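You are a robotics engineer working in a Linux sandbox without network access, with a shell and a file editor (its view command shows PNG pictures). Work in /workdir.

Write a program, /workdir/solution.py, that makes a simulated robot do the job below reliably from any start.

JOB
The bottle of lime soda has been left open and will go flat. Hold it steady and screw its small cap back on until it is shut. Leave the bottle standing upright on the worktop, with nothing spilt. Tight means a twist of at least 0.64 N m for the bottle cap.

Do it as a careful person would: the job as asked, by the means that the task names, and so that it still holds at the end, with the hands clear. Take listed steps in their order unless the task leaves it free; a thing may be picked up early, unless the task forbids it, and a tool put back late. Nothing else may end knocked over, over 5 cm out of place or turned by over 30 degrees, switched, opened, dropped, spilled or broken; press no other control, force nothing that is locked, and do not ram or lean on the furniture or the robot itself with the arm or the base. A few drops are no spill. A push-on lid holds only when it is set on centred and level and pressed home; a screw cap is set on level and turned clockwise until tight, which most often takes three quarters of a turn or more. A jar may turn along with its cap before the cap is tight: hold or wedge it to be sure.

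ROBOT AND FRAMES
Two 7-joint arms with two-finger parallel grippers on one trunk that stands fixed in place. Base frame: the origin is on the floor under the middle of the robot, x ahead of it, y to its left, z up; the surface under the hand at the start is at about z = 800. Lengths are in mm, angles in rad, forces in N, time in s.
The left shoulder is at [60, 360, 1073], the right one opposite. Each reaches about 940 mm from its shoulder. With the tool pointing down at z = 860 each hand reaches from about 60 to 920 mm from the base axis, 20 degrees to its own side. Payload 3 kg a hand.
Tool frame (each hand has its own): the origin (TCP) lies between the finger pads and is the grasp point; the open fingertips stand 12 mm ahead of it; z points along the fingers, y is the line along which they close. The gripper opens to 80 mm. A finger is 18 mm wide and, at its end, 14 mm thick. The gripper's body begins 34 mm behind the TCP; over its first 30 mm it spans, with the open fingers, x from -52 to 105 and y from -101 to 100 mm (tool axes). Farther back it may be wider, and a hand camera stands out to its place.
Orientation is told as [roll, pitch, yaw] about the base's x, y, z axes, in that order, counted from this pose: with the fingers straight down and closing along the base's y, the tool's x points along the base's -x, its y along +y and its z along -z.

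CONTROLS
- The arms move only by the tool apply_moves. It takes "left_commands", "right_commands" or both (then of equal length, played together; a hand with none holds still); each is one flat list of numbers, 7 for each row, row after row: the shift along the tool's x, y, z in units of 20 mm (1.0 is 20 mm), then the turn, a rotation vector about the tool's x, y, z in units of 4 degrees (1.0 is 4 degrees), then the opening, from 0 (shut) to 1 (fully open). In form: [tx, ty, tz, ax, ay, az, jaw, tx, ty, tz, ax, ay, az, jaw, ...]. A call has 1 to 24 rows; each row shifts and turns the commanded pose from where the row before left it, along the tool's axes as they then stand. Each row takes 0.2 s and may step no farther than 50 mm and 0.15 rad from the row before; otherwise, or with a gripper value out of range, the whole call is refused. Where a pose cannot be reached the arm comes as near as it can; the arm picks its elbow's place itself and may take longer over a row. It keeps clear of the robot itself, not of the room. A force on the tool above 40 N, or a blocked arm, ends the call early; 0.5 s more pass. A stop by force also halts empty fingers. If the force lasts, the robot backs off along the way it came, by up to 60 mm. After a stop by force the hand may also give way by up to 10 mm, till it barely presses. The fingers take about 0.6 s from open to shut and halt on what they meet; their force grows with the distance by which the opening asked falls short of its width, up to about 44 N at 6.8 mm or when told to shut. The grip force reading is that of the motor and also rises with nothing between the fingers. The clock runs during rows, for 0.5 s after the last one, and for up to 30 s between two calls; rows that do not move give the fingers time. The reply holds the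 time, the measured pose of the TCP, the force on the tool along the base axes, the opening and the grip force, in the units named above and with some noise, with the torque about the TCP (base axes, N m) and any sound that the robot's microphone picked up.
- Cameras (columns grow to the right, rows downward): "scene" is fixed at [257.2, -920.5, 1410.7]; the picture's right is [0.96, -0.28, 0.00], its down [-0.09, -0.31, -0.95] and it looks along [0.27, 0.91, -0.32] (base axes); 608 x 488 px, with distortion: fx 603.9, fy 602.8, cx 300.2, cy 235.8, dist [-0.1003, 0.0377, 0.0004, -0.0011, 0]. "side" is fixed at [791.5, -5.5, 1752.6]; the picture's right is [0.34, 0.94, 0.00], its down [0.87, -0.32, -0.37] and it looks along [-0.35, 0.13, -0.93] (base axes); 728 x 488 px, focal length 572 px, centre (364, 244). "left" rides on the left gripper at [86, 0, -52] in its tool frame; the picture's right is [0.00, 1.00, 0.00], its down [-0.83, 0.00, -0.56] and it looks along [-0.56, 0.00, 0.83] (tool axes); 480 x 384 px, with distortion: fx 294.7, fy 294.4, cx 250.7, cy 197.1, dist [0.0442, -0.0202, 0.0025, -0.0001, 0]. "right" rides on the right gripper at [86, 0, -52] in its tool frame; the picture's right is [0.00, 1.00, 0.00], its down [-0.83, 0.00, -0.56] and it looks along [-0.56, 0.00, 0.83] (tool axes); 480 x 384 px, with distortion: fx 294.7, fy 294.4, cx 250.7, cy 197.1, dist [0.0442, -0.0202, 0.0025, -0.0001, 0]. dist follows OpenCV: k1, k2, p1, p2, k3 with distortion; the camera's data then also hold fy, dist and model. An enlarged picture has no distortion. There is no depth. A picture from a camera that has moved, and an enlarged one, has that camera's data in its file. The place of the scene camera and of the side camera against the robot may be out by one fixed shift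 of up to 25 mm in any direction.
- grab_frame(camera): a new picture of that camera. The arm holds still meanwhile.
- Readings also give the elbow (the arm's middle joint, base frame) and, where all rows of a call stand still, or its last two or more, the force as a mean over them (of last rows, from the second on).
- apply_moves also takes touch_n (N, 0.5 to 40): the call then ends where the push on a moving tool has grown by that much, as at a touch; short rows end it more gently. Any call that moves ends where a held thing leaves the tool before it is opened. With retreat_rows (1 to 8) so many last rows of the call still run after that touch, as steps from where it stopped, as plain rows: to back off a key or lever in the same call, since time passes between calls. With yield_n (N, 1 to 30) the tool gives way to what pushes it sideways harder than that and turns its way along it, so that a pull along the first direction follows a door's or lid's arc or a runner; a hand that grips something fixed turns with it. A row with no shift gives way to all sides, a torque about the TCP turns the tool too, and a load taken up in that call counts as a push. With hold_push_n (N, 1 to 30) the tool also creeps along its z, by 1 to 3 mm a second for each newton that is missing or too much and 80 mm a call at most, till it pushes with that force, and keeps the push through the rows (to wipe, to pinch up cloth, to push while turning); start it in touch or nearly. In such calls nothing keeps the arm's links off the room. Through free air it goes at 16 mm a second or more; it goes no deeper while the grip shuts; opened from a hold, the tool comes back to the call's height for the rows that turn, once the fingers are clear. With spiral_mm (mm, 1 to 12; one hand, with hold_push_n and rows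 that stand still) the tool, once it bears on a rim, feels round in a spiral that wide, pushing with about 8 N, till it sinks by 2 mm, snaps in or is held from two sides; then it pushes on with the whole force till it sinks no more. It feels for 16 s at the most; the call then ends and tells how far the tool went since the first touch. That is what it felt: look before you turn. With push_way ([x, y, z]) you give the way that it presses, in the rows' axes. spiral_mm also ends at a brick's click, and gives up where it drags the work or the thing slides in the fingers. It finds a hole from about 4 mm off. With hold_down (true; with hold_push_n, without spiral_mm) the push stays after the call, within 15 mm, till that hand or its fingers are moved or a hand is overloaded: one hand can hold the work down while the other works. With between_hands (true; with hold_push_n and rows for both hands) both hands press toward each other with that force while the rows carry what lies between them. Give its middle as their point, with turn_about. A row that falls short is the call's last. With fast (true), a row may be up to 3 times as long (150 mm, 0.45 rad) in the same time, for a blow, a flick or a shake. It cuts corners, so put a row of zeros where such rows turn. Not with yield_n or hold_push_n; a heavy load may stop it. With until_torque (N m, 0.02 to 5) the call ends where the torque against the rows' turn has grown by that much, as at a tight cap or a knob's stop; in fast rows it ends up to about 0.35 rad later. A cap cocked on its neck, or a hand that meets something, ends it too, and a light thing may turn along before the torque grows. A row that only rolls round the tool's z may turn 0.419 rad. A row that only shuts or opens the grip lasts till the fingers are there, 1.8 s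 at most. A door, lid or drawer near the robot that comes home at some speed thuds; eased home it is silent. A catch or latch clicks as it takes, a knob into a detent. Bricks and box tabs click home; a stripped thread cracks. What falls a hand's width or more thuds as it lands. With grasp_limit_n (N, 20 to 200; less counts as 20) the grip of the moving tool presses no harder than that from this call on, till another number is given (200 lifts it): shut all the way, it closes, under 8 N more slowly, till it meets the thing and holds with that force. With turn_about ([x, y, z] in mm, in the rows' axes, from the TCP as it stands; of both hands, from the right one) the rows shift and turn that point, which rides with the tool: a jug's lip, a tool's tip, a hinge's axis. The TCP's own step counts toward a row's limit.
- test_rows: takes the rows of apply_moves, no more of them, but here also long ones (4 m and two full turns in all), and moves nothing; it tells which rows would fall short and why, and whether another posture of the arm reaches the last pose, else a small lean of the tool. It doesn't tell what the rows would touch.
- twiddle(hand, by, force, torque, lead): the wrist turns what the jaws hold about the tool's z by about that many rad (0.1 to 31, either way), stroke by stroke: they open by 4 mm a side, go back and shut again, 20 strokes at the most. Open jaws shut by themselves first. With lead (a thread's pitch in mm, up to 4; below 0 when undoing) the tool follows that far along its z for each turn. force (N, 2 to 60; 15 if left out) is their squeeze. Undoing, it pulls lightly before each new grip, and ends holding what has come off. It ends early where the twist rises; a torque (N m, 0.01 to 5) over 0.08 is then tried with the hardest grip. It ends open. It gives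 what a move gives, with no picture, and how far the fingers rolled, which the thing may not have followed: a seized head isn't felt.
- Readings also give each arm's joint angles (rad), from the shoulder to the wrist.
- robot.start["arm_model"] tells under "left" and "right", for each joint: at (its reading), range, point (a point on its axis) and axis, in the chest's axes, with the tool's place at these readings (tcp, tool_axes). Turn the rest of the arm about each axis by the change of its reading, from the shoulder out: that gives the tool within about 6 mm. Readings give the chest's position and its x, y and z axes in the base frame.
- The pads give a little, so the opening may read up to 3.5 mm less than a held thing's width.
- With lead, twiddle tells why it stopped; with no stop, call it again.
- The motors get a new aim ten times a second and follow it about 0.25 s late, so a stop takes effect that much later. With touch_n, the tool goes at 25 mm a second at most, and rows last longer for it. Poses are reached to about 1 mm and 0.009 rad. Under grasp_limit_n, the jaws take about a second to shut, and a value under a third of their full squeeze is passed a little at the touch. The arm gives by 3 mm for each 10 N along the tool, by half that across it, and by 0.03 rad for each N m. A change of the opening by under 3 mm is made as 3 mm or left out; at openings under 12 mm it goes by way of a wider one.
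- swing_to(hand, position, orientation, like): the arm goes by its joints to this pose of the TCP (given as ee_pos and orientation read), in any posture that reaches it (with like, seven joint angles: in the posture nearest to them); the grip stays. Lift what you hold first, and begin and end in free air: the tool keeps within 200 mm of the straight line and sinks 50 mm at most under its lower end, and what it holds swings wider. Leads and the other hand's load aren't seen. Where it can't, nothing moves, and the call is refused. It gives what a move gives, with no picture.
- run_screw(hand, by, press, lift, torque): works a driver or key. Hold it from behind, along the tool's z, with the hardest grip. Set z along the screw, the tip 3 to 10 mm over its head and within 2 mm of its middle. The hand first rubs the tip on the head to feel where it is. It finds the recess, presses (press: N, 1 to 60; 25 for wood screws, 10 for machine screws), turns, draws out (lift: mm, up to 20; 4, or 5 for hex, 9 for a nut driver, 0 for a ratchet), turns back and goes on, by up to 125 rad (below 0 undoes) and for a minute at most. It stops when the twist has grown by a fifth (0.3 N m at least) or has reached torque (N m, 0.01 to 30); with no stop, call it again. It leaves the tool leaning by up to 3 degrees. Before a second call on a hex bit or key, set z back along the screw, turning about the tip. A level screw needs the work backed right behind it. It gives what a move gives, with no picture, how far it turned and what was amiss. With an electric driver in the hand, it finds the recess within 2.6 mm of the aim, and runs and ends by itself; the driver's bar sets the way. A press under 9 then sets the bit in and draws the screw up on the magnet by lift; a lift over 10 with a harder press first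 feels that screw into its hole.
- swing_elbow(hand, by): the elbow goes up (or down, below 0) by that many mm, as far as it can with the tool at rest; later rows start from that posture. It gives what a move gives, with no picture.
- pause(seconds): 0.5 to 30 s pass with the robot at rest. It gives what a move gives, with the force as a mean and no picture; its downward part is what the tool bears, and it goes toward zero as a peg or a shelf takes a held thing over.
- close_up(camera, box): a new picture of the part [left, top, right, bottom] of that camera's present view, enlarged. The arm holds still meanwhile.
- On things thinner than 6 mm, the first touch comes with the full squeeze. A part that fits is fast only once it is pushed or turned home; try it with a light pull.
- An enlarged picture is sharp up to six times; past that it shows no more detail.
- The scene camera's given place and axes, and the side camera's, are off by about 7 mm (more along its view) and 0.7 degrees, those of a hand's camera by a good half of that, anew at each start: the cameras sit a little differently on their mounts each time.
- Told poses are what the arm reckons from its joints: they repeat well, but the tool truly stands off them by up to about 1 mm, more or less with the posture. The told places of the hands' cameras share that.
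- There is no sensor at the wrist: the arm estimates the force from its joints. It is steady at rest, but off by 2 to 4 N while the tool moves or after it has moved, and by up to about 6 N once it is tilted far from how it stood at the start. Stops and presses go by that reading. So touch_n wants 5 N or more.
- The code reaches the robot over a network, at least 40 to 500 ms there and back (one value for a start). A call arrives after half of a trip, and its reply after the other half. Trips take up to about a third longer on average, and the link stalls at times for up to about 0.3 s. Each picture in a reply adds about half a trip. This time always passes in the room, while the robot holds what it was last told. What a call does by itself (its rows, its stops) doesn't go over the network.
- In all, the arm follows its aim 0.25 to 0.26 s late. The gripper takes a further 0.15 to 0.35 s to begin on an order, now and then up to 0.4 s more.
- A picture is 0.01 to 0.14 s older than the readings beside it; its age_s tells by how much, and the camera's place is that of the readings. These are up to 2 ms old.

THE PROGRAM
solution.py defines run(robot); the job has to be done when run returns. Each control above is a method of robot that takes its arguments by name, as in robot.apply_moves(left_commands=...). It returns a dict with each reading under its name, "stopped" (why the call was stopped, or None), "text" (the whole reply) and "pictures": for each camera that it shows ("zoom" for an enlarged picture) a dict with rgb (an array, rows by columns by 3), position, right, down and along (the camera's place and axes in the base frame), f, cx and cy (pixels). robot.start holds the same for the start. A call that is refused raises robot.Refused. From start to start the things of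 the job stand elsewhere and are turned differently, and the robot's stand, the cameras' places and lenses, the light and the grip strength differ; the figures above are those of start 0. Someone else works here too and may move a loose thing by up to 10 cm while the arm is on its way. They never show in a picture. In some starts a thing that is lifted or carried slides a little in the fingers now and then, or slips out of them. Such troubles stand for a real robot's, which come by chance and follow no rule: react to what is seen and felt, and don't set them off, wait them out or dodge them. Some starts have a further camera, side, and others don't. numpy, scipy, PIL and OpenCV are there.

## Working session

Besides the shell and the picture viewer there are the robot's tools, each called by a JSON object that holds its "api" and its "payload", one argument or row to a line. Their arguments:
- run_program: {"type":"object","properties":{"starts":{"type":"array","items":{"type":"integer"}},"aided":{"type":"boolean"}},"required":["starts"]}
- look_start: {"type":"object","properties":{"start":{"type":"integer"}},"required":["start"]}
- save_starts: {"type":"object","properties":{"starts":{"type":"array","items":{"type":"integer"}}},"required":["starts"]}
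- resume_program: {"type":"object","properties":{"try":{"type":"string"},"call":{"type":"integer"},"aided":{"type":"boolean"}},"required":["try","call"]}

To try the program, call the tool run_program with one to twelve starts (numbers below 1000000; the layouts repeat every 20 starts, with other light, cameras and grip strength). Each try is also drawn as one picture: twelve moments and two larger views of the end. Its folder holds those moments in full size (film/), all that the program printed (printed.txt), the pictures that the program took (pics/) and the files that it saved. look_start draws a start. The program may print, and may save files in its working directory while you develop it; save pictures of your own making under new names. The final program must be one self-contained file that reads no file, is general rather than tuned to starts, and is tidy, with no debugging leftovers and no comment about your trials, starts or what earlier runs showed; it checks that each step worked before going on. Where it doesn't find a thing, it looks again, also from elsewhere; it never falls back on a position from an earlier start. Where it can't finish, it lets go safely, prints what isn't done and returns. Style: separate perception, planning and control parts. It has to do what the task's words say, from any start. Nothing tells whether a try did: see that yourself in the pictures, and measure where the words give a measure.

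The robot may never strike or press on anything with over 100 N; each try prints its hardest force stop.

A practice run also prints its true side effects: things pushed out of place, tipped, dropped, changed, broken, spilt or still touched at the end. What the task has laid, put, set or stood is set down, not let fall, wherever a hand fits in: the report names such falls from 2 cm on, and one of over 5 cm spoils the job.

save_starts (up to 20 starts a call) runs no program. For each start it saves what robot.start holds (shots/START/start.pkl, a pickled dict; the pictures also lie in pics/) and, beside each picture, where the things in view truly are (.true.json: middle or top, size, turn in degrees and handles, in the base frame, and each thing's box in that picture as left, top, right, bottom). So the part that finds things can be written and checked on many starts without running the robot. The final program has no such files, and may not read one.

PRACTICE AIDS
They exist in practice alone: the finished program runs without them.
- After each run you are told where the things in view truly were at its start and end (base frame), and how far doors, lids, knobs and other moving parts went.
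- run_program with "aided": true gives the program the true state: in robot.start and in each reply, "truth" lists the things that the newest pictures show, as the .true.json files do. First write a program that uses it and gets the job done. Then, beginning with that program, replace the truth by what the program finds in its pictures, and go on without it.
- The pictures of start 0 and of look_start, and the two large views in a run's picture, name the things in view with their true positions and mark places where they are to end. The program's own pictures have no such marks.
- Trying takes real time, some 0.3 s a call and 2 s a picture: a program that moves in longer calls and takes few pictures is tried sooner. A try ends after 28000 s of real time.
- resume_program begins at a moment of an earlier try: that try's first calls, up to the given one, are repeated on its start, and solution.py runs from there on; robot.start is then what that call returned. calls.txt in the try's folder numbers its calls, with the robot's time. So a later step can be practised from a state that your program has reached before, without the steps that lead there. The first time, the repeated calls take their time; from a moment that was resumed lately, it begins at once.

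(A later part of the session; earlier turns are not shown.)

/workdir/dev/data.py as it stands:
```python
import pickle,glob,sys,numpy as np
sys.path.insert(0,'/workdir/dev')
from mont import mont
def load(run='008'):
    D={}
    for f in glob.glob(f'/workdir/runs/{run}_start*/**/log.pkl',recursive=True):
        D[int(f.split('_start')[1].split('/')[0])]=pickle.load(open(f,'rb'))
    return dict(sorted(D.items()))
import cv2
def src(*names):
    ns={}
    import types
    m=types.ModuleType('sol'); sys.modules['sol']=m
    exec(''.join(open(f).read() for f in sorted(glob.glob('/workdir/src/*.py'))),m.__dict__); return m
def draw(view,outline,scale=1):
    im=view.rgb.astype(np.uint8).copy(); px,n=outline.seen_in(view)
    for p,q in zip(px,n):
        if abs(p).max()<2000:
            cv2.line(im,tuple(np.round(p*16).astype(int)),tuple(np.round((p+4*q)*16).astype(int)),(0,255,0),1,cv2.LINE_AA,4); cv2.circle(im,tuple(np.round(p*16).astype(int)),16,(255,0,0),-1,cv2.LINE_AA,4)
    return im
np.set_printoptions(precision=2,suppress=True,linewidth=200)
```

```bash
cd /workdir; cat src/50_plan* src/60_control*
```

```text
# ------------------------------------------------------------------ planning

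TRAVEL_HEIGHT = WORKTOP + 420.0     # for the TCP; clear of all that stands on the worktop
THING_HEIGHT = 100.0                # taken for every thing on the map
HOLD_HEIGHT, CARRY_HEIGHT = 88.0, 138.0     # where the bottle is gripped: below the turning hand, or above things
BOTTLE_AHEAD = 3.0                  # of the TCP, so that the bottle clears the palm
SIDE_STANDOFF = 160.0               # where the approach to the bottle begins
NECK_HOVER = BOTTLE_HEIGHT + 50.0
SIDE_POSTURE = np.array([-0.66, 0.77, 0.91, 2.33, 2.43, 0.99, -0.27])
TOP_POSTURE = np.array([0.3, 0.4, 0.0, 1.5, 0.0, 1.25, 0.0])
HAND_BALLS = np.array([[0, y, -67, 33] for y in (-70, -35, 0, 35, 70)]
                      + [[0, s * y, z, 14] for s in (-1, 1) for y, z in ((47, 0), (54, -22))]
                      + [[0, 0, -120, 46], [0, 0, -190, 56], [86, 0, -52, 26], [48, 0, -75, 22]], float)


class ArmModel:
    """An arm's joints as the robot tells them: where they put the tool, and which posture reaches a pose."""

    def __init__(self, start, name):
        model = start["arm_model"][name]
        chest, frame = np.array(start["chest position"]), np.array(start["chest axes"])
        self.rest = np.array(model["at"])
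        self.low, self.high = np.array(model["range"]).T
        self.low[3] = 0.7           # a straighter elbow gains no reach and controls badly
        self.points = np.array(model["point"]) @ frame + chest
        self.directions = unit(np.array(model["axis"]) @ frame)
        self.tcp = np.array(model["tcp"]) @ frame + chest
        self.axes = Rotation.from_matrix((np.array(model["tool_axes"]) @ frame).T).as_matrix()
        self.shoulder = self.points[0]
        self.side = np.sign(self.shoulder[1])
        self.roll_sense = np.sign(self.directions[6] @ self.axes[:, 2])

    def forward(self, joints):
        """The TCP, the tool's axes, and a point on and the direction of each joint's axis."""
        rotation, shift, points, directions = np.eye(3), np.zeros(3), [], []
        for point, direction, angle in zip(self.points, self.directions, joints - self.rest):
            points.append(rotation @ point + shift)
            directions.append(rotation @ direction)
            rotation = rotation @ turn(direction, angle)
            shift = points[-1] - rotation @ point
        return rotation @ self.tcp + shift, rotation @ self.axes, np.array(points), np.array(directions)

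    def solve(self, place, axes, joints):
        """A posture near the given one that reaches the pose, or None."""
        for _ in range(40):
            tcp, now, points, directions = self.forward(joints)
            miss = np.concatenate([(place - tcp) / 300.0, Rotation.from_matrix(axes @ now.T).as_rotvec()])
            if np.linalg.norm(miss) < 2e-3:
                return joints
            jacobian = np.vstack([np.cross(directions, tcp - points).T / 300.0, directions.T])
            step = jacobian.T @ np.linalg.solve(jacobian @ jacobian.T + 1e-3 * np.eye(6), miss)
            joints = np.clip(joints + step * min(1.0, 0.5 / np.abs(step).max()), self.low + 0.08, self.high - 0.08)
        return None

    def follow(self, poses, kind):
        """The postures along poses, the first of the same kind as the given posture; None if one is out of reach."""
        swing = bearing(poses[0][0] - self.shoulder) - bearing(self.forward(kind)[0] - self.shoulder)
        postures = [kind + np.eye(7)[0] * swing * self.directions[0][2]]
        for place, axes in poses:
            postures.append(self.solve(place, axes, postures[-1]))
            if postures[-1] is None:
                return None
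        return postures[1:]

    def raised(self, joints):
        """The posture at the travel height over that one's pose, drawn in if the arm is too short; or None."""
        place, axes = self.forward(joints)[:2]
        inward = unit(at_height(self.shoulder - place, 0.0))
        for back in (0.0, 40.0, 80.0, 120.0, 160.0):
            posture = self.solve(at_height(place, TRAVEL_HEIGHT) + back * inward, axes, joints)
            if posture is not None and posture[3] > self.low[3] + 0.2:
                return posture
        return None

    def strain(self, joints):
        """A cost that grows as joints come near their limits."""
        return 60.0 * np.exp(-np.minimum(joints - self.low, self.high - joints) / 0.2).sum()

    def balls(self, joints):
        """Rows of centre and radius of balls that cover the hand, the wrist and the forearm."""
        tcp, axes, points, _ = self.forward(joints)
        forearm = np.column_stack([np.linspace(points[3], points[4], 5), [75, 62, 62, 68, 72]])
        return np.concatenate([hand_balls(tcp, axes), forearm])


@dataclass
class Scene:
    """The bottle's foot, the middle of the cap's open edge (None once it is on the neck), and the map."""
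    bottle: np.ndarray
    cap: np.ndarray
    ground: WorktopMap


@dataclass
class Grasp:
    """The tool's heading and lean, the postures at the grasp and high over its approach, and its cost."""
    heading: float
    lean: float
    joints: np.ndarray
    entry: np.ndarray
    cost: float


def hand_balls(tcp, axes):
    return np.column_stack([HAND_BALLS[:, :3] @ axes.T + tcp, HAND_BALLS[:, 3]])


def bottle_balls(foot):
    return np.array([[*(foot + z * UP), r] for z, r in ((30, 35), (60, 35), (90, 35), (120, 35), (150, 35), (195, 24))])


def clearance(balls, others):
    between = np.linalg.norm(balls[:, None, :3] - others[None, :, :3], axis=-1)
    return np.min(between - balls[:, None, 3] - others[None, :, 3])


def crowding(balls, ground):
    """A cost for how far the balls reach into the space of the things on the map."""
    above = np.maximum(balls[:, 2] - WORKTOP - THING_HEIGHT, 0.0)
    radius = np.sqrt(np.maximum(balls[:, 3] ** 2 - above ** 2, 0.0))
    return 4.0 * np.max(np.maximum(radius + 30.0 - ground.gap(balls), 0.0) * (radius > 0))


def cheapest(options):
    return min((option for option in options if option is not None), key=lambda option: option.cost, default=None)


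def side_pose(bottle, height, heading, back=0.0):
    return bottle + height * UP - (back + BOTTLE_AHEAD) * way(heading), from_side(heading)


def top_pose(cap, heading, lean, back=0.0):
    axes = from_above(heading, lean)
    return cap + (CAP_BELOW + 6.0 * np.sin(lean)) * UP - back * axes[:, 2], axes


def plan_side_grasps(arm, bottle, height, ground):
    """The ways to grip the bottle from the side at that height, the cheapest first."""
    grasps = []
    for slant in np.radians(np.arange(-20.0, 61.0, 10.0)):
        heading = bearing(bottle - arm.shoulder) - arm.side * slant
        poses = [side_pose(bottle, height, heading, back) for back in (0.0, SIDE_STANDOFF / 2, SIDE_STANDOFF)]
        postures = arm.follow(poses + [(at_height(poses[-1][0], TRAVEL_HEIGHT), poses[-1][1])], SIDE_POSTURE)
        if postures is not None:
            balls = np.concatenate([arm.balls(joints) for joints in postures[:-1]])
            if np.min(balls[:, 2] - balls[:, 3]) > WORKTOP + 20.0:
                cost = max(map(arm.strain, postures)) + crowding(balls, ground) + 20.0 * abs(slant - 0.3)
                grasps.append(Grasp(heading, 0.0, postures[0], postures[-1], cost))
    return sorted(grasps, key=lambda grasp: grasp.cost)


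def plan_top_grasp(arm, cap, lean, obstacles, ground):
    """The cheapest way to grip the cap with that lean and clear of the obstacles' balls, or None."""
    grasps = []
    for slant in np.radians(np.arange(-90.0, 91.0, 15.0) if lean == 0 else np.arange(-30.0, 31.0, 15.0)):
        heading = bearing(cap - arm.shoulder) + slant
        poses = [top_pose(cap, heading, lean, back) for back in (0.0, 60.0, 120.0, 190.0, 250.0)]
        balls = np.concatenate([hand_balls(*pose) for pose in poses])
        room = clearance(balls, obstacles)
        if room > 15.0:
            cost = 2.0 * max(50.0 - room, 0.0) + 0.5 * crowding(balls, ground) + 10.0 * abs(slant)
            grasps.append((cost, heading, poses))
    for cost, heading, poses in sorted(grasps, key=lambda grasp: grasp[0])[:3]:
        postures = arm.follow(poses, TOP_POSTURE)
        entry = None if postures is None else arm.raised(postures[-1])
        if entry is not None and clearance(arm.balls(postures[0]), obstacles) > 15.0:
            return Grasp(heading, lean, postures[0], entry, cost + arm.strain(postures[-1]) / 2)
    return None


@dataclass
class Capping:
    """How one hand holds the bottle and the other gets at the cap, on the worktop or on the neck."""
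    hold: Grasp
    pick: Grasp
    cost: float


def plan_capping(holder, turner, bottle, scene):
    """How to cap the bottle if it stood at that place, or None."""
    heading = bearing(bottle - turner.shoulder)
    over = turner.follow([(bottle + NECK_HOVER * UP, from_above(heading))], TOP_POSTURE)
    entry = None if over is None else turner.raised(over[0])
    if entry is None:
        return None
    plans = []
    for hold in plan_side_grasps(holder, bottle, HOLD_HEIGHT, scene.ground)[:4]:
        balls, cost = holder.balls(hold.joints), hold.cost + turner.strain(over[0])
        if scene.cap is None:
            return Capping(hold, Grasp(heading, 0.0, over[0], entry, 0.0), cost)
        pick = plan_top_grasp(turner, scene.cap, 0.0, np.concatenate([balls, bottle_balls(bottle)]), scene.ground)
        if pick is not None:
            plans.append(Capping(hold, pick, cost + pick.cost))
    return cheapest(plans)


@dataclass
class Carry:
    """Which arm carries the bottle, how it grips it, and the places and headings that it goes through."""
    arm: ArmModel
    grasp: Grasp
    stations: list
    cost: float


def bottle_route(start, end, scene):
    """The middle place of the best way for the bottle, straight or with one bend, and that way's cost."""
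    offsets = np.arange(-160.0, 161.0, 20.0)
    bends = (start + end) / 2 + np.stack(np.meshgrid(offsets, offsets, [0.0]), axis=-1).reshape(-1, 3)
    ways = np.concatenate([np.linspace(start, bends, 12), np.linspace(bends, end, 12)])
    room = scene.ground.room(ways)
    if scene.cap is not None:
        room = np.minimum(room, apart(ways, scene.cap) - CAP_RADIUS)
    wanted = np.minimum(BOTTLE_RADIUS + 30.0, room[0] + 0.3 * apart(ways, start))
    costs = 0.3 * (apart(start, bends) + apart(bends, end)) + 8.0 * np.max(np.maximum(wanted - room, 0.0), axis=0)
    costs += 0.02 * apart(bends, (start + end) / 2)
    return bends[np.argmin(costs)], costs.min()


def plan_carry(arm, grasps, end, scene):
    """How an arm that has these ways to grip the bottle brings it to the end place, or None."""
    arrivals = plan_side_grasps(arm, end, CARRY_HEIGHT, scene.ground) if grasps else []
    if not arrivals:
        return None
    grasp, arrival = grasps[0], arrivals[0]
    bend, cost = bottle_route(scene.bottle, end, scene)
    stations = [(bend, (grasp.heading + arrival.heading) / 2), (end, arrival.heading)]
    postures = arm.follow([side_pose(place, CARRY_HEIGHT, heading) for place, heading in stations], grasp.joints)
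    if postures is None:
        return None
    cost += grasp.cost + 0.5 * arrival.cost + crowding(arm.balls(postures[0]), scene.ground)
    return Carry(arm, grasp, stations, cost)


def worktop_places():
    across, along = np.arange(450.0, 900.0, 20.0), np.arange(-400.0, 401.0, 20.0)
    return np.stack(np.meshgrid(across, along, [WORKTOP]), axis=-1).reshape(-1, 3)


def plan_new_place(holder, turner, scene):
    """The carry to the place where the bottle is best capped, at the cost of both; None if there is no such place."""
    places = worktop_places()
    rough = (0.3 * apart(places, scene.bottle) + 3.0 * np.maximum(BOTTLE_RADIUS + 50.0 - scene.ground.room(places), 0)
             + 2.0 * np.maximum(apart(places, turner.shoulder) - 700.0, 0.0)
             + 1.0 * np.maximum(apart(places, holder.shoulder) - 760.0, 0.0))
    if scene.cap is not None:
        rough += 2.0 * np.maximum(150.0 - holder.side * (places[:, 1] - scene.cap[1]), 0.0)
    rough[scene.ground.room(places) < BOTTLE_RADIUS + 18.0] = np.inf
    grasps = {arm: plan_side_grasps(arm, scene.bottle, CARRY_HEIGHT, scene.ground) for arm in (holder, turner)}
    carries = []
    for attempt in range(12):
        if len(carries) >= 4 or not np.isfinite(rough.min()):
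            break
        place = places[np.argmin(rough)]
        rough[apart(places, place) < 45.0] = np.inf
        capping = plan_capping(holder, turner, place, scene)
        carry = capping and cheapest(plan_carry(arm, grasps[arm], place, scene) for arm in grasps)
        if carry:
            carry.cost += capping.cost
            carries.append(carry)
    return cheapest(carries)


def plan_fetch(arm, scene):
    """A leaning grasp for a cap that lies too far off for a hand that comes straight down; else None."""
    nothing = bottle_balls(arm.shoulder * [-1.0, -1.0, 0.0])
    if plan_top_grasp(arm, scene.cap, 0.0, nothing, scene.ground):
        return None
    grasps = (plan_top_grasp(arm, scene.cap, lean, bottle_balls(scene.bottle), scene.ground) for lean in (0.3, 0.5, 0.7))
    return next(filter(None, grasps), None)


def plan_cap_place(arm, near, scene):
    """A bare place for the cap near the given one, in the arm's easy reach and on its side of the bottle."""
    places = worktop_places()
    costs = (0.3 * apart(places, near) + 5.0 * np.maximum(60.0 - scene.ground.room(places), 0.0)
             + 2.0 * np.maximum(apart(places, arm.shoulder) - 690.0, 0.0)
             + 2.0 * np.maximum(180.0 - arm.side * (places[:, 1] - scene.bottle[1]), 0.0))
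    return places[np.argmin(costs)]
# ------------------------------------------------------------------ control

class Setback(Exception):
    """A step did not work out; the hands stand back and the job is taken up afresh."""


class Hand:
    """One arm with its gripper and its camera. Both hands share the newest readings."""

    def __init__(self, robot, readings, name):
        self.robot, self.readings, self.name = robot, readings, name
        self.arm = ArmModel(readings, name)
        self.opening = 1.0
        self.mount = Mount(readings["pictures"][name], self.place, self.axes)
        self.last_view = View(readings["pictures"][name], self.mount)

    def reading(self, what):
        return np.array(self.readings[f"{self.name}_{what}"], float)

    @property
    def place(self):
        return self.reading("ee_pos")

    @property
    def axes(self):
        return axes_of(self.reading("orientation"))

    @property
    def joints(self):
        return self.reading("joint angles")

    @property
    def width(self):
        return float(self.reading("grip_width"))

    @property
    def twist(self):
        """The torque that works against a clockwise roll, with the arm's own bias in it."""
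        return float(-self.reading("ft_torque") @ self.axes[:, 2])

    @property
    def heading(self):
        """Where the camera looks, for a hand whose fingers point down."""
        return bearing(-self.axes[:, 0])

    @property
    def roll_room(self):
        """How far the wrist can still roll backward and forward about the tool's z."""
        room = self.joints[6] - self.arm.low[6], self.arm.high[6] - self.joints[6]
        return room if self.arm.roll_sense > 0 else room[::-1]

    @property
    def is_level(self):
        return abs(self.axes[2, 2]) < 0.5

    @property
    def is_high(self):
        return self.place[2] > TRAVEL_HEIGHT - 40.0

    def call(self, control, **arguments):
        try:
            reply = getattr(self.robot, control)(**arguments)
        except self.robot.Refused as refusal:
            raise Setback(f"{control} was refused: {refusal}") from None
        self.readings.update(reply)
        return reply

    def whole_view(self):
        """A view of all that the camera sees; the open fingers in it tell how the camera truly sits."""
        picture = self.call("grab_frame", camera=self.name)["pictures"][self.name]
        fit = fit_mount_error(View(picture, self.mount), self.width)
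        if fit.support > max(self.mount.support + 0.05, 0.5):
            self.mount.error, self.mount.support = self.mount.error + fit.values, fit.support
        self.last_view = View(picture, self.mount)
        return self.last_view

    def part_view(self, box):
        picture = self.call("close_up", camera=self.name, box=[float(side) for side in box])["pictures"]["zoom"]
        return View(picture, self.mount)

    def close_up(self, points):
        """An enlarged view that takes in the points."""
        view = self.last_view
        pixels = view.project((points - self.place) @ self.axes @ view.tool.T + view.tcp)
        low, high = pixels.min(axis=0), pixels.max(axis=0)
        half = view.size * np.clip(np.max((high - low + 8.0) / view.size), 1 / 6, 1.0) / 2
        middle = np.clip((low + high) / 2, half, view.size - half)
        return self.part_view([*(middle - half), *(middle + half)])

    def play(self, steps, **options):
        """Plays steps (a shift and a turn in the tool's axes each); gives the reason of a stop, or None."""
        rows = [[*(shift / 20.0), *(np.degrees(spin) / 4.0), self.opening] for shift, spin in steps]
        for first in range(0, len(rows), 24):
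            commands = [float(value) for row in rows[first:first + 24] for value in row]
            stop = self.call("apply_moves", **{f"{self.name}_commands": commands}, **options)["stopped"]
            if stop:
                return stop
        return None

    def steps_to(self, place, axes, stride):
        """Equal steps to a pose. A turn smaller than the wrist's own play is left out: it would only overshoot."""
        shift = (place - self.place) @ self.axes
        spin = Rotation.from_matrix(self.axes.T @ axes).as_rotvec()
        spin *= np.linalg.norm(spin) > 0.012
        count = max(1, int(np.ceil(max(np.linalg.norm(shift), 280.0 * np.linalg.norm(spin)) / stride)))
        return [(shift @ Rotation.from_rotvec(spin * index / count).as_matrix() / count, spin / count)
                for index in range(count)]

    def is_at(self, place, axes, within):
        angle = Rotation.from_matrix(self.axes.T @ axes).magnitude()
        return np.linalg.norm(place - self.place) < within and angle < max(0.015, 0.01 * within)

    def move(self, place, axes=None, stride=35.0, within=3.0):
        """Goes straight to a pose through free air."""
        axes = self.axes if axes is None else axes
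        for _ in range(4):
            if self.is_at(place, axes, within):
                return
            stop = self.play(self.steps_to(place, axes, stride))
            if stop:
                raise Setback(f"the {self.name} hand was {stop}")
            if not self.is_at(place, axes, 15.0):
                break
        if not self.is_at(place, axes, within + 3.0):
            raise Setback(f"the {self.name} hand fell short of its aim")

    def feel(self, place, axes=None, stride=3.0, force=6.0):
        """Goes gently toward a pose, and tells whether it met something on the way."""
        stop = self.play(self.steps_to(place, self.axes if axes is None else axes, stride), touch_n=force)
        if stop and "as much as was asked" not in stop:
            raise Setback(f"the {self.name} hand was {stop}")
        return bool(stop)

    def lower_onto(self, z):
        """Lowers what is held until it bears on something, at about the TCP's height z or above."""
        for _ in range(3):
            before = self.place[2]
            touched = self.feel(at_height(self.place, z - 3.0))
            if not touched or self.place[2] < z + 1.0 or self.place[2] > before - 1.0:
                return

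    def draw_back(self):
        """Goes above the bottle's height: a level hand straight up, another one back along its fingers."""
        out = UP if self.is_level else -self.axes[:, 2]
        self.move(self.place + out / out[2] * max(WORKTOP + NECK_HOVER - self.place[2], 0.0), stride=25.0, within=10.0)

    def rise(self):
        """Goes up to the travel height; it draws in, if it has to, only once it is above the bottle."""
        if not self.is_high:
            self.draw_back()
            posture = self.arm.raised(self.joints)
            aim = self.place if posture is None else self.arm.forward(posture)[0]
            self.move(at_height(aim, TRAVEL_HEIGHT), within=15.0)

    def swing(self, posture):
        """Rises, and goes by its joints to a posture in free air."""
        self.rise()
        place, axes = self.arm.forward(posture)[:2]
        stop = self.call("swing_to", hand=self.name, position=place.tolist(), orientation=orientation_of(axes),
                         like=posture.tolist())["stopped"]
        if stop:
            raise Setback(f"the {self.name} hand's swing was {stop}")

    def wait_at(self, x, y, heading=0.0):
        """Goes with the fingers down to a place high over the worktop; y and heading count toward its own side."""
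        pose = np.array([x, self.arm.side * y, TRAVEL_HEIGHT]), from_above(self.arm.side * heading)
        if not self.is_at(*pose, 10.0):
            self.swing(self.arm.follow([pose], TOP_POSTURE)[0])

    def grip(self, opening, force=200.0):
        """Opens or shuts the fingers, and waits for them."""
        self.opening = opening
        self.play([(np.zeros(3), np.zeros(3))], grasp_limit_n=force)
        self.play([(np.zeros(3), np.zeros(3))])

    def roll(self, angle, stride, centre=None, lead=0.0, **options):
        """Turns clockwise about the tool's z, or the upright through a centre, and sinks by the lead for each turn.

        Gives how far it turned, and the reason of a stop or None.
        """
        axis = UP if centre is None else -UP @ self.axes
        offset = np.zeros(3) if centre is None else (centre - self.place) @ self.axes
        count = max(1, int(np.ceil(abs(angle) / stride)))
        part, before = angle / count, self.joints[6]
        shift = offset - turn(axis, part) @ offset + axis * lead * part / (2 * np.pi)
        stop = self.play([(shift, axis * part)] * count, **options)
        return (self.joints[6] - before) * self.arm.roll_sense, stop
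```

```bash
cd /workdir; cat src/70_job*; cat dev/tail.py dev/xlib.py dev/calls.py
```

```text
# ------------------------------------------------------------------ the job: looking

LOOKOUTS = ((560.0, 230.0, 0.0), (470.0, 330.0, -0.6), (600.0, 200.0, 0.6), (400.0, 200.0, 0.0), (680.0, 260.0, -0.3))
PARKING = (420.0, 440.0)
TILES = ((0, 0, 260, 208), (220, 0, 480, 208), (0, 176, 260, 384), (220, 176, 480, 384))
MOVED = 25.0            # a thing found farther than this from its place calls for a new plan


def on_worktop(place):
    """A measured place, put on the worktop unless it is farther from it than measuring errs."""
    return at_height(place, WORKTOP) if abs(place[2] - WORKTOP) < 3.0 else place


def measure_bottle(hand, guess, reach):
    view = hand.close_up(cylinder_points(guess + 75.0 * UP, BOTTLE_RADIUS + reach, 70.0))
    return fit_upright(view, label_outline, guess, 3.0, reach)


def measure_cap(hand, guess, reach):
    view = hand.close_up(cylinder_points(guess, CAP_RADIUS + reach, CAP_HEIGHT))
    return fit_upright(view, cap_outline, guess, 0.02, reach)


def view_neck(hand, bottle):
    return hand.close_up(cylinder_points(bottle + RING_LOW * UP, CAP_RADIUS + 10.0, 32.0))


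def find_bottle(views):
    """The bottle's foot and whether the cap is on its neck, from the whole views and closer looks; or None."""
    guesses = {hand: spot_bottle(view) for hand, view in views.items()}
    fits = {hand: measure_bottle(hand, guess, 20.0) for hand, guess in guesses.items() if guess is not None}
    for hand in sorted(fits, key=lambda hand: -fits[hand].support):
        if fits[hand].support > 0.4:
            foot = at_height(fits[hand].values, WORKTOP)
            view = view_neck(hand, foot)
            bare, capped = fit_neck(view, foot, whole=True), fit_capped_neck(view, foot)
            print("neck %.2f %.2f %.2f" % (fits[hand].support, bare.support, capped.support))  # dbg
            if max(bare.support, capped.support) > 0.6:
                return foot, capped.support > bare.support
    return None


def find_cap(views, bottle):
    """The loose cap's place, from the hands' whole views and closer looks; None if it doesn't show."""
    fits = []
    for hand, view in views.items():
        hidden = finger_mask(view) | bottle_mask(view, bottle)
        for guess in spot_caps(view, hidden)[:3]:
            fits.append(measure_cap(hand, guess, 12.0))
    best = max(fits, key=lambda fit: fit.support, default=None)
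    return best.values if best and best.support > 0.7 else None


def survey(hands):
    """Looks over the worktop, from more places if need be, until it has found the bottle and the cap."""
    tiles, found = [], None
    for lookout in LOOKOUTS:
        for hand in sorted(hands, key=lambda hand: hand.arm.side * hand.place[1]):
            hand.wait_at(*lookout)
        views = {hand: hand.whole_view() for hand in hands}
        tiles += [hand.part_view(box) for hand in hands for box in TILES]
        found = find_bottle(views) or found
        if found:
            bottle, capped = found
            cap = None if capped else find_cap(views, bottle)
            if capped or cap is not None:
                return Scene(bottle, cap, WorktopMap(tiles, bottle, cap))
    raise Setback("the cap is nowhere to be seen" if found else "no upright bottle is to be seen")


# ------------------------------------------------------------------ the job: the bottle

BOTTLE_GRIP = 26.0      # a harder squeeze dents the thin wall
BOTTLE_LIFT = 9.0


def look_at_bottle(hand, scene):
    fit = measure_bottle(hand, scene.bottle, 15.0)
    if fit.support < 0.5 or apart(fit.values, scene.bottle) > MOVED:
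        raise Setback("the bottle doesn't stand where it did")
    scene.bottle = on_worktop(fit.values)


def check_bottle_held(hand):
    if abs(hand.width - 2 * BOTTLE_RADIUS + 6.0) > 8.0:
        raise Setback("the bottle is not between the fingers")


def grip_bottle(hand, grasp, height, scene):
    """Closes in on the bottle from the side, looking as it goes, and grips it."""
    hand.swing(grasp.entry)
    for back in (SIDE_STANDOFF, 105.0, 55.0):
        hand.move(*side_pose(scene.bottle, height, grasp.heading, back))
        look_at_bottle(hand, scene)
    hand.move(*side_pose(scene.bottle, height, grasp.heading, 55.0), within=1.5)
    hand.move(*side_pose(scene.bottle, height, grasp.heading), stride=12.0, within=1.0)
    hand.grip(0.0, BOTTLE_GRIP)
    check_bottle_held(hand)


def carry_bottle(hand, carry, scene):
    """Carries the bottle just above the worktop to its new place and stands it there."""
    grip_bottle(hand, carry.grasp, CARRY_HEIGHT, scene)
    hand.move(hand.place + BOTTLE_LIFT * UP, stride=3.0, within=1.5)
    for place, heading in carry.stations:
        hand.move(*side_pose(place, CARRY_HEIGHT + BOTTLE_LIFT, heading), stride=12.0)
        check_bottle_held(hand)
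    leave_bottle(hand, scene)


def leave_bottle(hand, scene):
    """Stands a lifted bottle down, opens the hand, draws it straight back and raises it."""
    forward = unit(at_height(hand.axes[:, 2], 0.0))
    if hand.opening == 0.0:
        if hand.place[2] > scene.bottle[2] + CARRY_HEIGHT + 2.0:
            hand.lower_onto(scene.bottle[2] + CARRY_HEIGHT)
        scene.bottle = at_height(hand.place + BOTTLE_AHEAD * forward, scene.bottle[2])
        hand.grip(1.0)
    if not hand.is_high:
        back = np.clip(90.0 - (scene.bottle - hand.place) @ forward, 0.0, 110.0)
        hand.move(hand.place - back * forward, stride=20.0)
        hand.rise()


# ------------------------------------------------------------------ the job: the cap

LOOSE_GRIP = 0.6        # the opening at which the fingers roll freely round the cap
AIMED_TWIST, SURE_TWIST = TIGHT + 0.22, TIGHT + 0.14    # with a margin for the rough torque reading


def holds_cap(hand):
    return hand.opening == 0.0 and abs(hand.width - 2 * CAP_RADIUS + 1.5) < 3.5


def check_cap_held(hand):
    if not holds_cap(hand):
        raise Setback("the cap is not between the fingers")


def pick_cap(hand, grasp, scene):
    """Comes down on the cap, looking as it goes, and grips it."""
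    hand.swing(grasp.entry)
    hand.move(*top_pose(scene.cap, grasp.heading, grasp.lean, 250.0), within=10.0)
    for back in (120.0, 40.0):
        hand.move(*top_pose(scene.cap, grasp.heading, grasp.lean, back))
        fit = measure_cap(hand, scene.cap, 15.0)
        if fit.support < 0.6 or apart(fit.values, scene.cap) > MOVED:
            raise Setback("the cap doesn't lie where it did")
        scene.cap = fit.values
    hand.move(*top_pose(scene.cap, grasp.heading, grasp.lean, 8.0), stride=10.0, within=1.0)
    if hand.feel(*top_pose(scene.cap, grasp.heading, grasp.lean)):
        hand.move(hand.place + 1.5 * UP, within=1.0)
    hand.grip(0.0)
    check_cap_held(hand)


def put_cap_down(hand, scene):
    """Sets the held cap down on a bare place within easy reach."""
    scene.cap = plan_cap_place(hand.arm, hand.place, scene)
    hand.draw_back()
    hand.move(at_height(scene.cap, hand.place[2]), within=10.0)
    hand.move(scene.cap + (CAP_BELOW + 20.0) * UP)
    hand.lower_onto(scene.cap[2] + CAP_BELOW)
    hand.grip(1.0)


def hover_over_neck(hand, scene):
    hand.draw_back()
    hand.move(scene.bottle + NECK_HOVER * UP, from_above(bearing(scene.bottle - hand.arm.shoulder)), stride=25.0)


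def look_at_neck(hand, scene):
    """Measures the held cap and the neck under it in one picture, so that the camera's errors cancel."""
    check_cap_held(hand)
    view = hand.close_up(np.concatenate([cylinder_points(scene.bottle + RING_LOW * UP, RING_OUTER + 4.0, 4.0),
                                         cylinder_points(hand.place, CAP_RADIUS + 4.0, 5.0)]))
    cap, ring = fit_held_cap(view), fit_neck(view, scene.bottle)
    if min(cap.support, ring.support) < 0.45:
        raise Setback("the cap or the neck doesn't show where it should")
    scene.bottle = ring.values
    return HeldCap(*cap.values)


def seat_cap(hand, scene):
    """Sets the held cap level on the neck and starts its thread; gives the middle of its open edge."""
    heading = bearing(scene.bottle - hand.arm.shoulder)
    hover_over_neck(hand, scene)
    held = look_at_neck(hand, scene)
    hand.move(*held.pose_at(scene.bottle + (BOTTLE_HEIGHT + 9.0) * UP, heading), stride=10.0)
    for attempt in range(3):
        held = look_at_neck(hand, scene)
        hand.move(*held.pose_at(scene.bottle + (BOTTLE_HEIGHT + 3.0) * UP, heading), stride=10.0, within=0.6)
        hand.feel(*held.pose_at(scene.bottle + (CAP_SEATED - 4.0) * UP, heading), stride=2.0)
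        edge = held.edge(hand.place, hand.axes)
        print("seat", edge - scene.bottle, np.array(list(vars(held).values())))  # dbg
        if edge[2] < scene.bottle[2] + (BOTTLE_HEIGHT + CAP_SEATED) / 2:
            scene.cap = None
            hand.roll(1.2, 0.1, edge, hold_push_n=5.0)
            return at_height(scene.bottle, edge[2])
        scene.bottle[2] = edge[2] - BOTTLE_HEIGHT
        hand.move(hand.place + 7.0 * UP, stride=4.0)
    raise Setback("the cap doesn't slip over the neck")


def grip_on_neck(hand, edge):
    """Rolls the loosened fingers back as far as they go and grips the cap anew; gives the wrist's idle torque."""
    hand.grip(LOOSE_GRIP)
    hand.move(edge + (CAP_BELOW + 3.0) * UP, from_above(hand.heading), stride=15.0, within=1.5)
    hand.roll(0.15 - hand.roll_room[0], 0.4)
    hand.move(edge + CAP_BELOW * UP, from_above(hand.heading), within=0.8)
    idle = []
    for _ in range(4):
        hand.roll(0.04, 0.04)
        idle.append(hand.twist)
    hand.grip(0.0)
    check_cap_held(hand)
    return np.mean(idle)


def tighten(hand, idle):
    """Turns on in small steps until the twist is high or has proved a passing one; gives the most that was borne.

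    The cap or the bottle may slide for a while before the fingers bite again, so a falling twist doesn't end it.
    """
    twists, most = [0.0, 0.0], 0.0
    while most < AIMED_TWIST and hand.roll_room[1] > 0.1 and len(twists) < (10 if most < 0.22 else 50):
        hand.roll(0.04, 0.04)
        twists.append(hand.twist - idle)
        most = max(most, np.mean(twists[-3:]))
    print("twists", *("%d" % (100 * t) for t in twists[2:]), "idle %.2f" % idle)  # dbg
    return most


def screw_cap(hand, edge):
    """Turns the cap clockwise, stroke by stroke, until it is tight; gives the greatest twist that it bore."""
    most, rounds = 0.0, 0
    for _ in range(8):
        idle = grip_on_neck(hand, edge)
        rolled, stop = hand.roll(hand.roll_room[1] - 0.8, 0.1, lead=THREAD_LEAD, until_torque=0.35)
        print("stroke %.2f" % rolled, int(bool(stop)), "%.2f" % (hand.twist - idle), hand.place[2], end="; ")  # dbg
        if stop:
            most = max(most, tighten(hand, idle))
            rounds += most > 0.4
            if most > AIMED_TWIST or rounds == 3:
                break
        edge = at_height(edge, hand.place[2] - CAP_BELOW)
    return most


def lift_off(hand, scene):
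    """Opens the fingers and lifts them off the cap on the neck, without dragging it along."""
    hand.grip(LOOSE_GRIP)
    for _ in range(3):
        if not hand.feel(at_height(hand.place, scene.bottle[2] + NECK_HOVER - 20.0), stride=5.0, force=8.0):
            hand.draw_back()
            return
    raise Setback("the fingers don't come free of the cap")


def look_at_capped_neck(hand, scene):
    """Goes over the neck, and gives the middle of the open edge of the cap on it."""
    hand.roll((hand.roll_room[1] - hand.roll_room[0]) / 2, 0.4)
    hover_over_neck(hand, scene)
    fit = fit_capped_neck(view_neck(hand, scene.bottle), scene.bottle)
    print("capped", fit.values, round(fit.support, 2))  # dbg
    if fit.support < 0.5:
        raise Setback("the cap doesn't show on the neck")
    return fit.values + scene.bottle[2] * UP


# ------------------------------------------------------------------ the job: its course

class Job:
    def __init__(self, robot):
        readings = dict(robot.start)
        self.hands = [Hand(robot, readings, name) for name in HANDS]
        self.scene = None
        self.tight = False

    def make_room(self, holder, turner):
        """Brings the cap and the bottle within good reach if they aren't; gives the plan for the capping."""
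        scene = self.scene
        fetch = None if scene.cap is None else plan_fetch(turner.arm, scene)
        if fetch:
            holder.wait_at(*PARKING)
            pick_cap(turner, fetch, scene)
            put_cap_down(turner, scene)
        plan = plan_capping(holder.arm, turner.arm, scene.bottle, scene)
        carry = plan_new_place(holder.arm, turner.arm, scene) if plan is None or plan.cost > 80.0 else None
        print("plan", scene.bottle[:2], scene.cap, plan and round(plan.cost), carry and (round(carry.cost), int(carry.arm.side), carry.stations[-1][0][:2]))  # dbg
        if carry and (plan is None or carry.cost < plan.cost):
            carrier, idle = (holder, turner) if carry.arm is holder.arm else (turner, holder)
            idle.wait_at(*PARKING)
            carry_bottle(carrier, carry, scene)
            plan = plan_capping(holder.arm, turner.arm, scene.bottle, scene)
        if plan is None:
            raise Setback("the hands can't both get at the bottle and the cap")
        return plan

    def cap_bottle(self):
        scene = self.scene
        work = scene.bottle if scene.cap is None else scene.cap
        turner, holder = sorted(self.hands, key=lambda hand: apart(hand.arm.shoulder, work))
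        plan = self.make_room(holder, turner)
        turner.wait_at(*PARKING)
        grip_bottle(holder, plan.hold, HOLD_HEIGHT, scene)
        if scene.cap is None:
            turner.swing(plan.pick.entry)
            edge = look_at_capped_neck(turner, scene)
        else:
            pick_cap(turner, plan.pick, scene)
            edge = seat_cap(turner, scene)
        twist = screw_cap(turner, edge)
        lift_off(turner, scene)
        edge = look_at_capped_neck(turner, scene)
        print("twist %.2f" % twist, holder.width)  # dbg
        if edge[2] > scene.bottle[2] + (CAP_SHUT + CAP_SEATED) / 2:
            raise Setback("the cap has not gone down its thread")
        if twist < SURE_TWIST:
            raise Setback("the cap is not surely tight")
        self.tight = True

    def stand_back(self):
        """Sets down what the hands hold and draws them clear, the upper one first."""
        for hand in sorted(self.hands, key=lambda hand: hand.is_level):
            if hand.is_level:
                leave_bottle(hand, self.scene)
            elif not hand.is_high:
                if self.scene.cap is not None and holds_cap(hand):
                    put_cap_down(hand, self.scene)
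                elif self.scene.cap is None and hand.place[2] < self.scene.bottle[2] + NECK_HOVER - 20.0:
                    lift_off(hand, self.scene)
                hand.grip(1.0)
                hand.wait_at(*PARKING)


def run(robot):
    job = Job(robot)
    for _ in range(4):
        try:
            job.scene = survey(job.hands)
            job.cap_bottle()
        except Setback as setback:
            print(f"Setback: {setback}.")
        job.stand_back()
        if job.tight:
            return


# ---- development logging
import pickle, warnings, traceback, sys
np.set_printoptions(precision=2, suppress=True, linewidth=200)
LOG = []
class Spy:
    def __init__(s, robot): s._r = robot; s.start = robot.start; s.Refused = robot.Refused
    def __getattr__(s, name):
        def call(**kw):
            f = sys._getframe(1); who = []
            while f is not None and len(who) < 9:
                who.append(f.f_code.co_name); f = f.f_back
            r = getattr(s._r, name)(**kw)
            LOG.append(dict(kind='call', name=name, kw=kw, reply=r, who=who))
            return r
        return call
_fit_outline = fit_outline
def fit_outline(view, shape, guess, spread, reach):
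    fit = _fit_outline(view, shape, guess, spread, reach)
    f = sys._getframe(1); who = []
    while f is not None and len(who) < 6:
        who.append(f.f_code.co_name); f = f.f_back
    LOG.append(dict(kind='fit', who=who, guess=np.array(guess, float), values=fit.values, support=fit.support, outline=vars(shape(fit.values)), position=view.position, axes=view.axes, tcp=view.tcp, tool=view.tool))
    return fit
_run = run
def run(robot):
    warnings.simplefilter('ignore')
    try:
        _run(Spy(robot))
    except Exception:
        traceback.print_exc(file=sys.stdout)
    pickle.dump(dict(start=robot.start, log=LOG), open('log.pkl', 'wb'))

np.set_printoptions(precision=2, suppress=True, linewidth=200)
def things(r):
    t = r.get('truth') or []
    return {x['name']: x for x in (t['things'] if isinstance(t, dict) else t)}
def resume(robot):
    readings = dict(robot.start); pics = {}
    for n in HANDS:
        r = robot.grab_frame(camera=n); pics.update(r['pictures']); readings.update(r)
    readings['pictures'] = pics
    if 'arm_model' not in readings: readings['arm_model'] = ARM
    hands = [Hand(robot, readings, n) for n in HANDS]
    for h in hands: h.opening = 1.0 if h.width > 76 else 0.0
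    return hands
def tell(hand, tag='', cam='scene'):
    t = things(hand.call('grab_frame', camera=cam))
    print(tag, hand.readings['time'], hand.place, 'F', hand.reading('contact_force'), 'w', hand.width, hand.reading('gripper_force'),
          [(n[7:10], x['centre'], x['yaw'], x['tilt']) for n, x in t.items() if 'bottle' in n])
# usage: calls.py RUNDIR first last
from data import *
L=pickle.load(open(f'/workdir/runs/{sys.argv[1]}/log.pkl','rb')); a,b=map(int,sys.argv[2:4]); n=0
for e in L['log']:
    if e['kind']=='fit':
        if a<=n<=b: print('      fit',e['who'][0],e['who'][1],np.round(e['values'],2),round(e['support'],2))
        continue
    n+=1
    if not a<=n<=b: continue
    r,kw=e['reply'],e['kw']; h=kw.get('hand') or ('left' if 'left_commands' in kw else 'right' if 'right_commands' in kw else None)
    who='<'.join([w for w in e['who'] if w not in('call','play','picture','view','<listcomp>','<dictcomp>','attempt','run')][:3])
    if h is None:
        t=r.get('truth') or []; t=t['things'] if isinstance(t,dict) else t
        print(n,e['name'],who,[(x['name'][:8],x['centre'],x['yaw'],x['tilt']) for x in t if 'bottle' in x['name']]); continue
    print(n,r['time'],h[0],who,len(kw.get(h+'_commands',[]))//7,{k:v for k,v in kw.items() if k not in(h+'_commands','hand','position','orientation','like')},r[h+'_ee_pos'],r[h+'_orientation'],'F',r[h+'_contact_force'],'T',r[h+'_ft_torque'],'w',r[h+'_grip_width'],r[h+'_gripper_force'],('q',np.array(r[h+'_joint angles'])) if len(sys.argv)>4 else '',(r['stopped'] or '')[:110],[l for l in r['text'].split('\n') if 'sound' in l or 'heard' in l or 'micro' in l] or '')
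```

```bash
cd /workdir; ls runs; ls runs/020_start3/pics; cat runs/020_start3/printed.txt; cat dev/x3.py; cat dev/mont.py dev/show.py dev/data.py
```

```text
002_start15
003_start15
004_start15
005_start15
006_start15
007_start15
008_start0
008_start13
008_start14
008_start16
008_start17
008_start18
008_start2
008_start4
008_start6
008_start8
009_start15
010_start1
010_start15
011_start1
011_start15
012_start1
012_start15
013_start1
014_start1
015_start1
015_start15
015_start6
016_start0
016_start1
016_start15
016_start2
016_start4
016_start8
017_start0
017_start1
017_start15
017_start2
017_start4
017_start8
018_start0
018_start1
018_start15
018_start2
018_start4
018_start8
019_start10
019_start11
019_start12
019_start3
019_start5
019_start6
019_start7
019_start9
020_start3
038_left.json
038_left.png
039_right.json
039_right.png
040_left.json
040_left.png
042_left.json
042_left.png
045_left.json
045_left.png
047_left.json
047_left.png
049_left.json
049_left.png
051_left.json
051_left.png
052_scene.json
052_scene.png
True
start 29.1 [611.3 -62.9 947.5] F [-1.  -0.7 -5. ] w 57.6 22.6 [('of ', [613.0, -66.0, 916.0], -19.0, 0), ('cap', [730.0, -80.0, 808.0], 0.0, 0)]
a 31.3 [617.7 -42.4 949.1] F [-3.  -1.4  2.8] w 57.6 22.8 [('of ', [619.0, -50.0, 909.0], -22.0, 5), ('cap', [730.0, -80.0, 808.0], 0.0, 0)]
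b 32.7 [619.7 -17.  949.7] F [-2.3 -2.6  2.1] w 57.6 21.9 [('of ', [622.0, -29.0, 910.0], -23.0, 11), ('cap', [730.0, -80.0, 808.0], 0.0, 0)]
b 34.7 [622.8  10.8 948.6] F [-1.8 -1.3  2.2] w 57.2 23.3 [('of ', [627.0, -5.0, 910.0], -23.0, 16), ('cap', [730.0, -80.0, 808.0], 0.0, 0)]
b 36.1 [624.8  36.7 946.8] F [-1.3 -0.9 -3.2] w 56.8 23.0 [('of ', [631.0, 19.0, 909.0], -23.0, 20), ('cap', [730.0, -80.0, 808.0], 0.0, 0)]
b 37.4 [627.7  62.4 947.1] F [-1.2 -1.8 -1.2] w 56.8 22.7 [('of ', [634.0, 45.0, 909.0], -22.0, 20), ('cap', [730.0, -80.0, 808.0], 0.0, 0)]
scene 37.4 [627.7  62.4 947.1] F [-1.2 -1.8 -1.2] w 56.8 22.7 [('of ', [634.0, 44.0, 909.0], -22.0, 20), ('cap', [730.0, -80.0, 808.0], 0.0, 0)]
def run(robot):
    print('arm_model' in robot.start)
    left, right = resume(robot)
    tell(left, 'start', 'left')
    left.play(left.steps_to(np.array([618.1, -42.1, 947]), left.axes, 12.0)); tell(left, 'a', 'left')
    for i in range(4):
        left.play(left.steps_to(left.place + [2.5, 26, 0], left.axes, 12.0)); tell(left, 'b', 'left')
    tell(left, 'scene')
import sys,numpy as np
from PIL import Image,ImageDraw
def mont(files,out,cols=4,w=480,h=384,labels=None):
    rows=(len(files)+cols-1)//cols
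    M=Image.new('RGB',(cols*w,rows*h))
    for i,f in enumerate(files):
        im=(Image.open(f) if isinstance(f,str) else Image.fromarray(f)).convert('RGB')
        s=min(w/im.width,h/im.height); im=im.resize((int(im.width*s),int(im.height*s)),Image.LANCZOS)
        ImageDraw.Draw(im).text((4,4),labels[i] if labels else (f[-30:] if isinstance(f,str) else str(i)),fill=(255,255,0))
        M.paste(im,((i%cols)*w,(i//cols)*h))
    M.save(out)
if __name__=='__main__':
    mont(sys.argv[3:],sys.argv[1],int(sys.argv[2]))
# usage: show.py RUNDIR pattern [first count cols]
from data import *
import os
def fits(d):
    L=pickle.load(open(os.path.join(d,'log.pkl'),'rb')); pic=None; out=[]; st=dict(L['start']); T={}; n=0
    for e in L['log']:
        if e['kind']=='call':
            st.update(e['reply']); n+=1
            for t in (st.get('truth') or {}).get('things',[]) if isinstance(st.get('truth'),dict) else (st.get('truth') or []): T[t['name']]=t
            if e['reply'].get('pictures'): pic=list(e['reply']['pictures'].values())[0]; cam=e['kw'].get('camera')
        else: out.append(dict(e,pic=pic,cam=cam,st=dict(st),T=dict(T),n=n))
    return out
def view_of(S,f):
    m=S.Mount(f['pic'],f['tcp'],f['tool']); v=S.View(f['pic'],m); v.position,v.axes=f['position'],f['axes']; return v
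if __name__=='__main__':
    S=src(); ims=[];lab=[]
    for d in sorted(glob.glob('/workdir/runs/'+sys.argv[1])):
      for f in fits(d):
        if any(p in f['who'] for p in sys.argv[2].split(',')):
            v=view_of(S,f); ims.append((v,f)); lab.append(f"{d.split('start')[1]}/{f['n']} {f['who'][1]} {f['support']:.2f} {np.round(f['values'],1)}")
    a,n,c=(list(map(int,sys.argv[3:]))+[0,12,4][len(sys.argv)-3:])
    print('\n'.join(lab))
    mont([draw(v,S.Outline(**f['outline'])) for v,f in ims[a:a+n]],'/workdir/dev/v.png',c,400,320,lab[a:a+n])
import pickle,glob,sys,numpy as np
sys.path.insert(0,'/workdir/dev')
from mont import mont
def load(run='008'):
    D={}
    for f in glob.glob(f'/workdir/runs/{run}_start*/**/log.pkl',recursive=True):
        D[int(f.split('_start')[1].split('/')[0])]=pickle.load(open(f,'rb'))
    return dict(sorted(D.items()))
import cv2
def src(*names):
    ns={}
    import types
    m=types.ModuleType('sol'); sys.modules['sol']=m
    exec(''.join(open(f).read() for f in sorted(glob.glob('/workdir/src/*.py'))),m.__dict__); return m
def draw(view,outline,scale=1):
    im=view.rgb.astype(np.uint8).copy(); px,n=outline.seen_in(view)
    for p,q in zip(px,n):
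        if abs(p).max()<2000:
            cv2.line(im,tuple(np.round(p*16).astype(int)),tuple(np.round((p+4*q)*16).astype(int)),(0,255,0),1,cv2.LINE_AA,4); cv2.circle(im,tuple(np.round(p*16).astype(int)),16,(255,0,0),-1,cv2.LINE_AA,4)
    return im
np.set_printoptions(precision=2,suppress=True,linewidth=200)
```

```bash
cd /workdir; python3 dev/mont.py dev/v.png 3 runs/020_start3/pics/04[02579]_left.png runs/020_start3/pics/051_left.png
```

```text
(no output)
```

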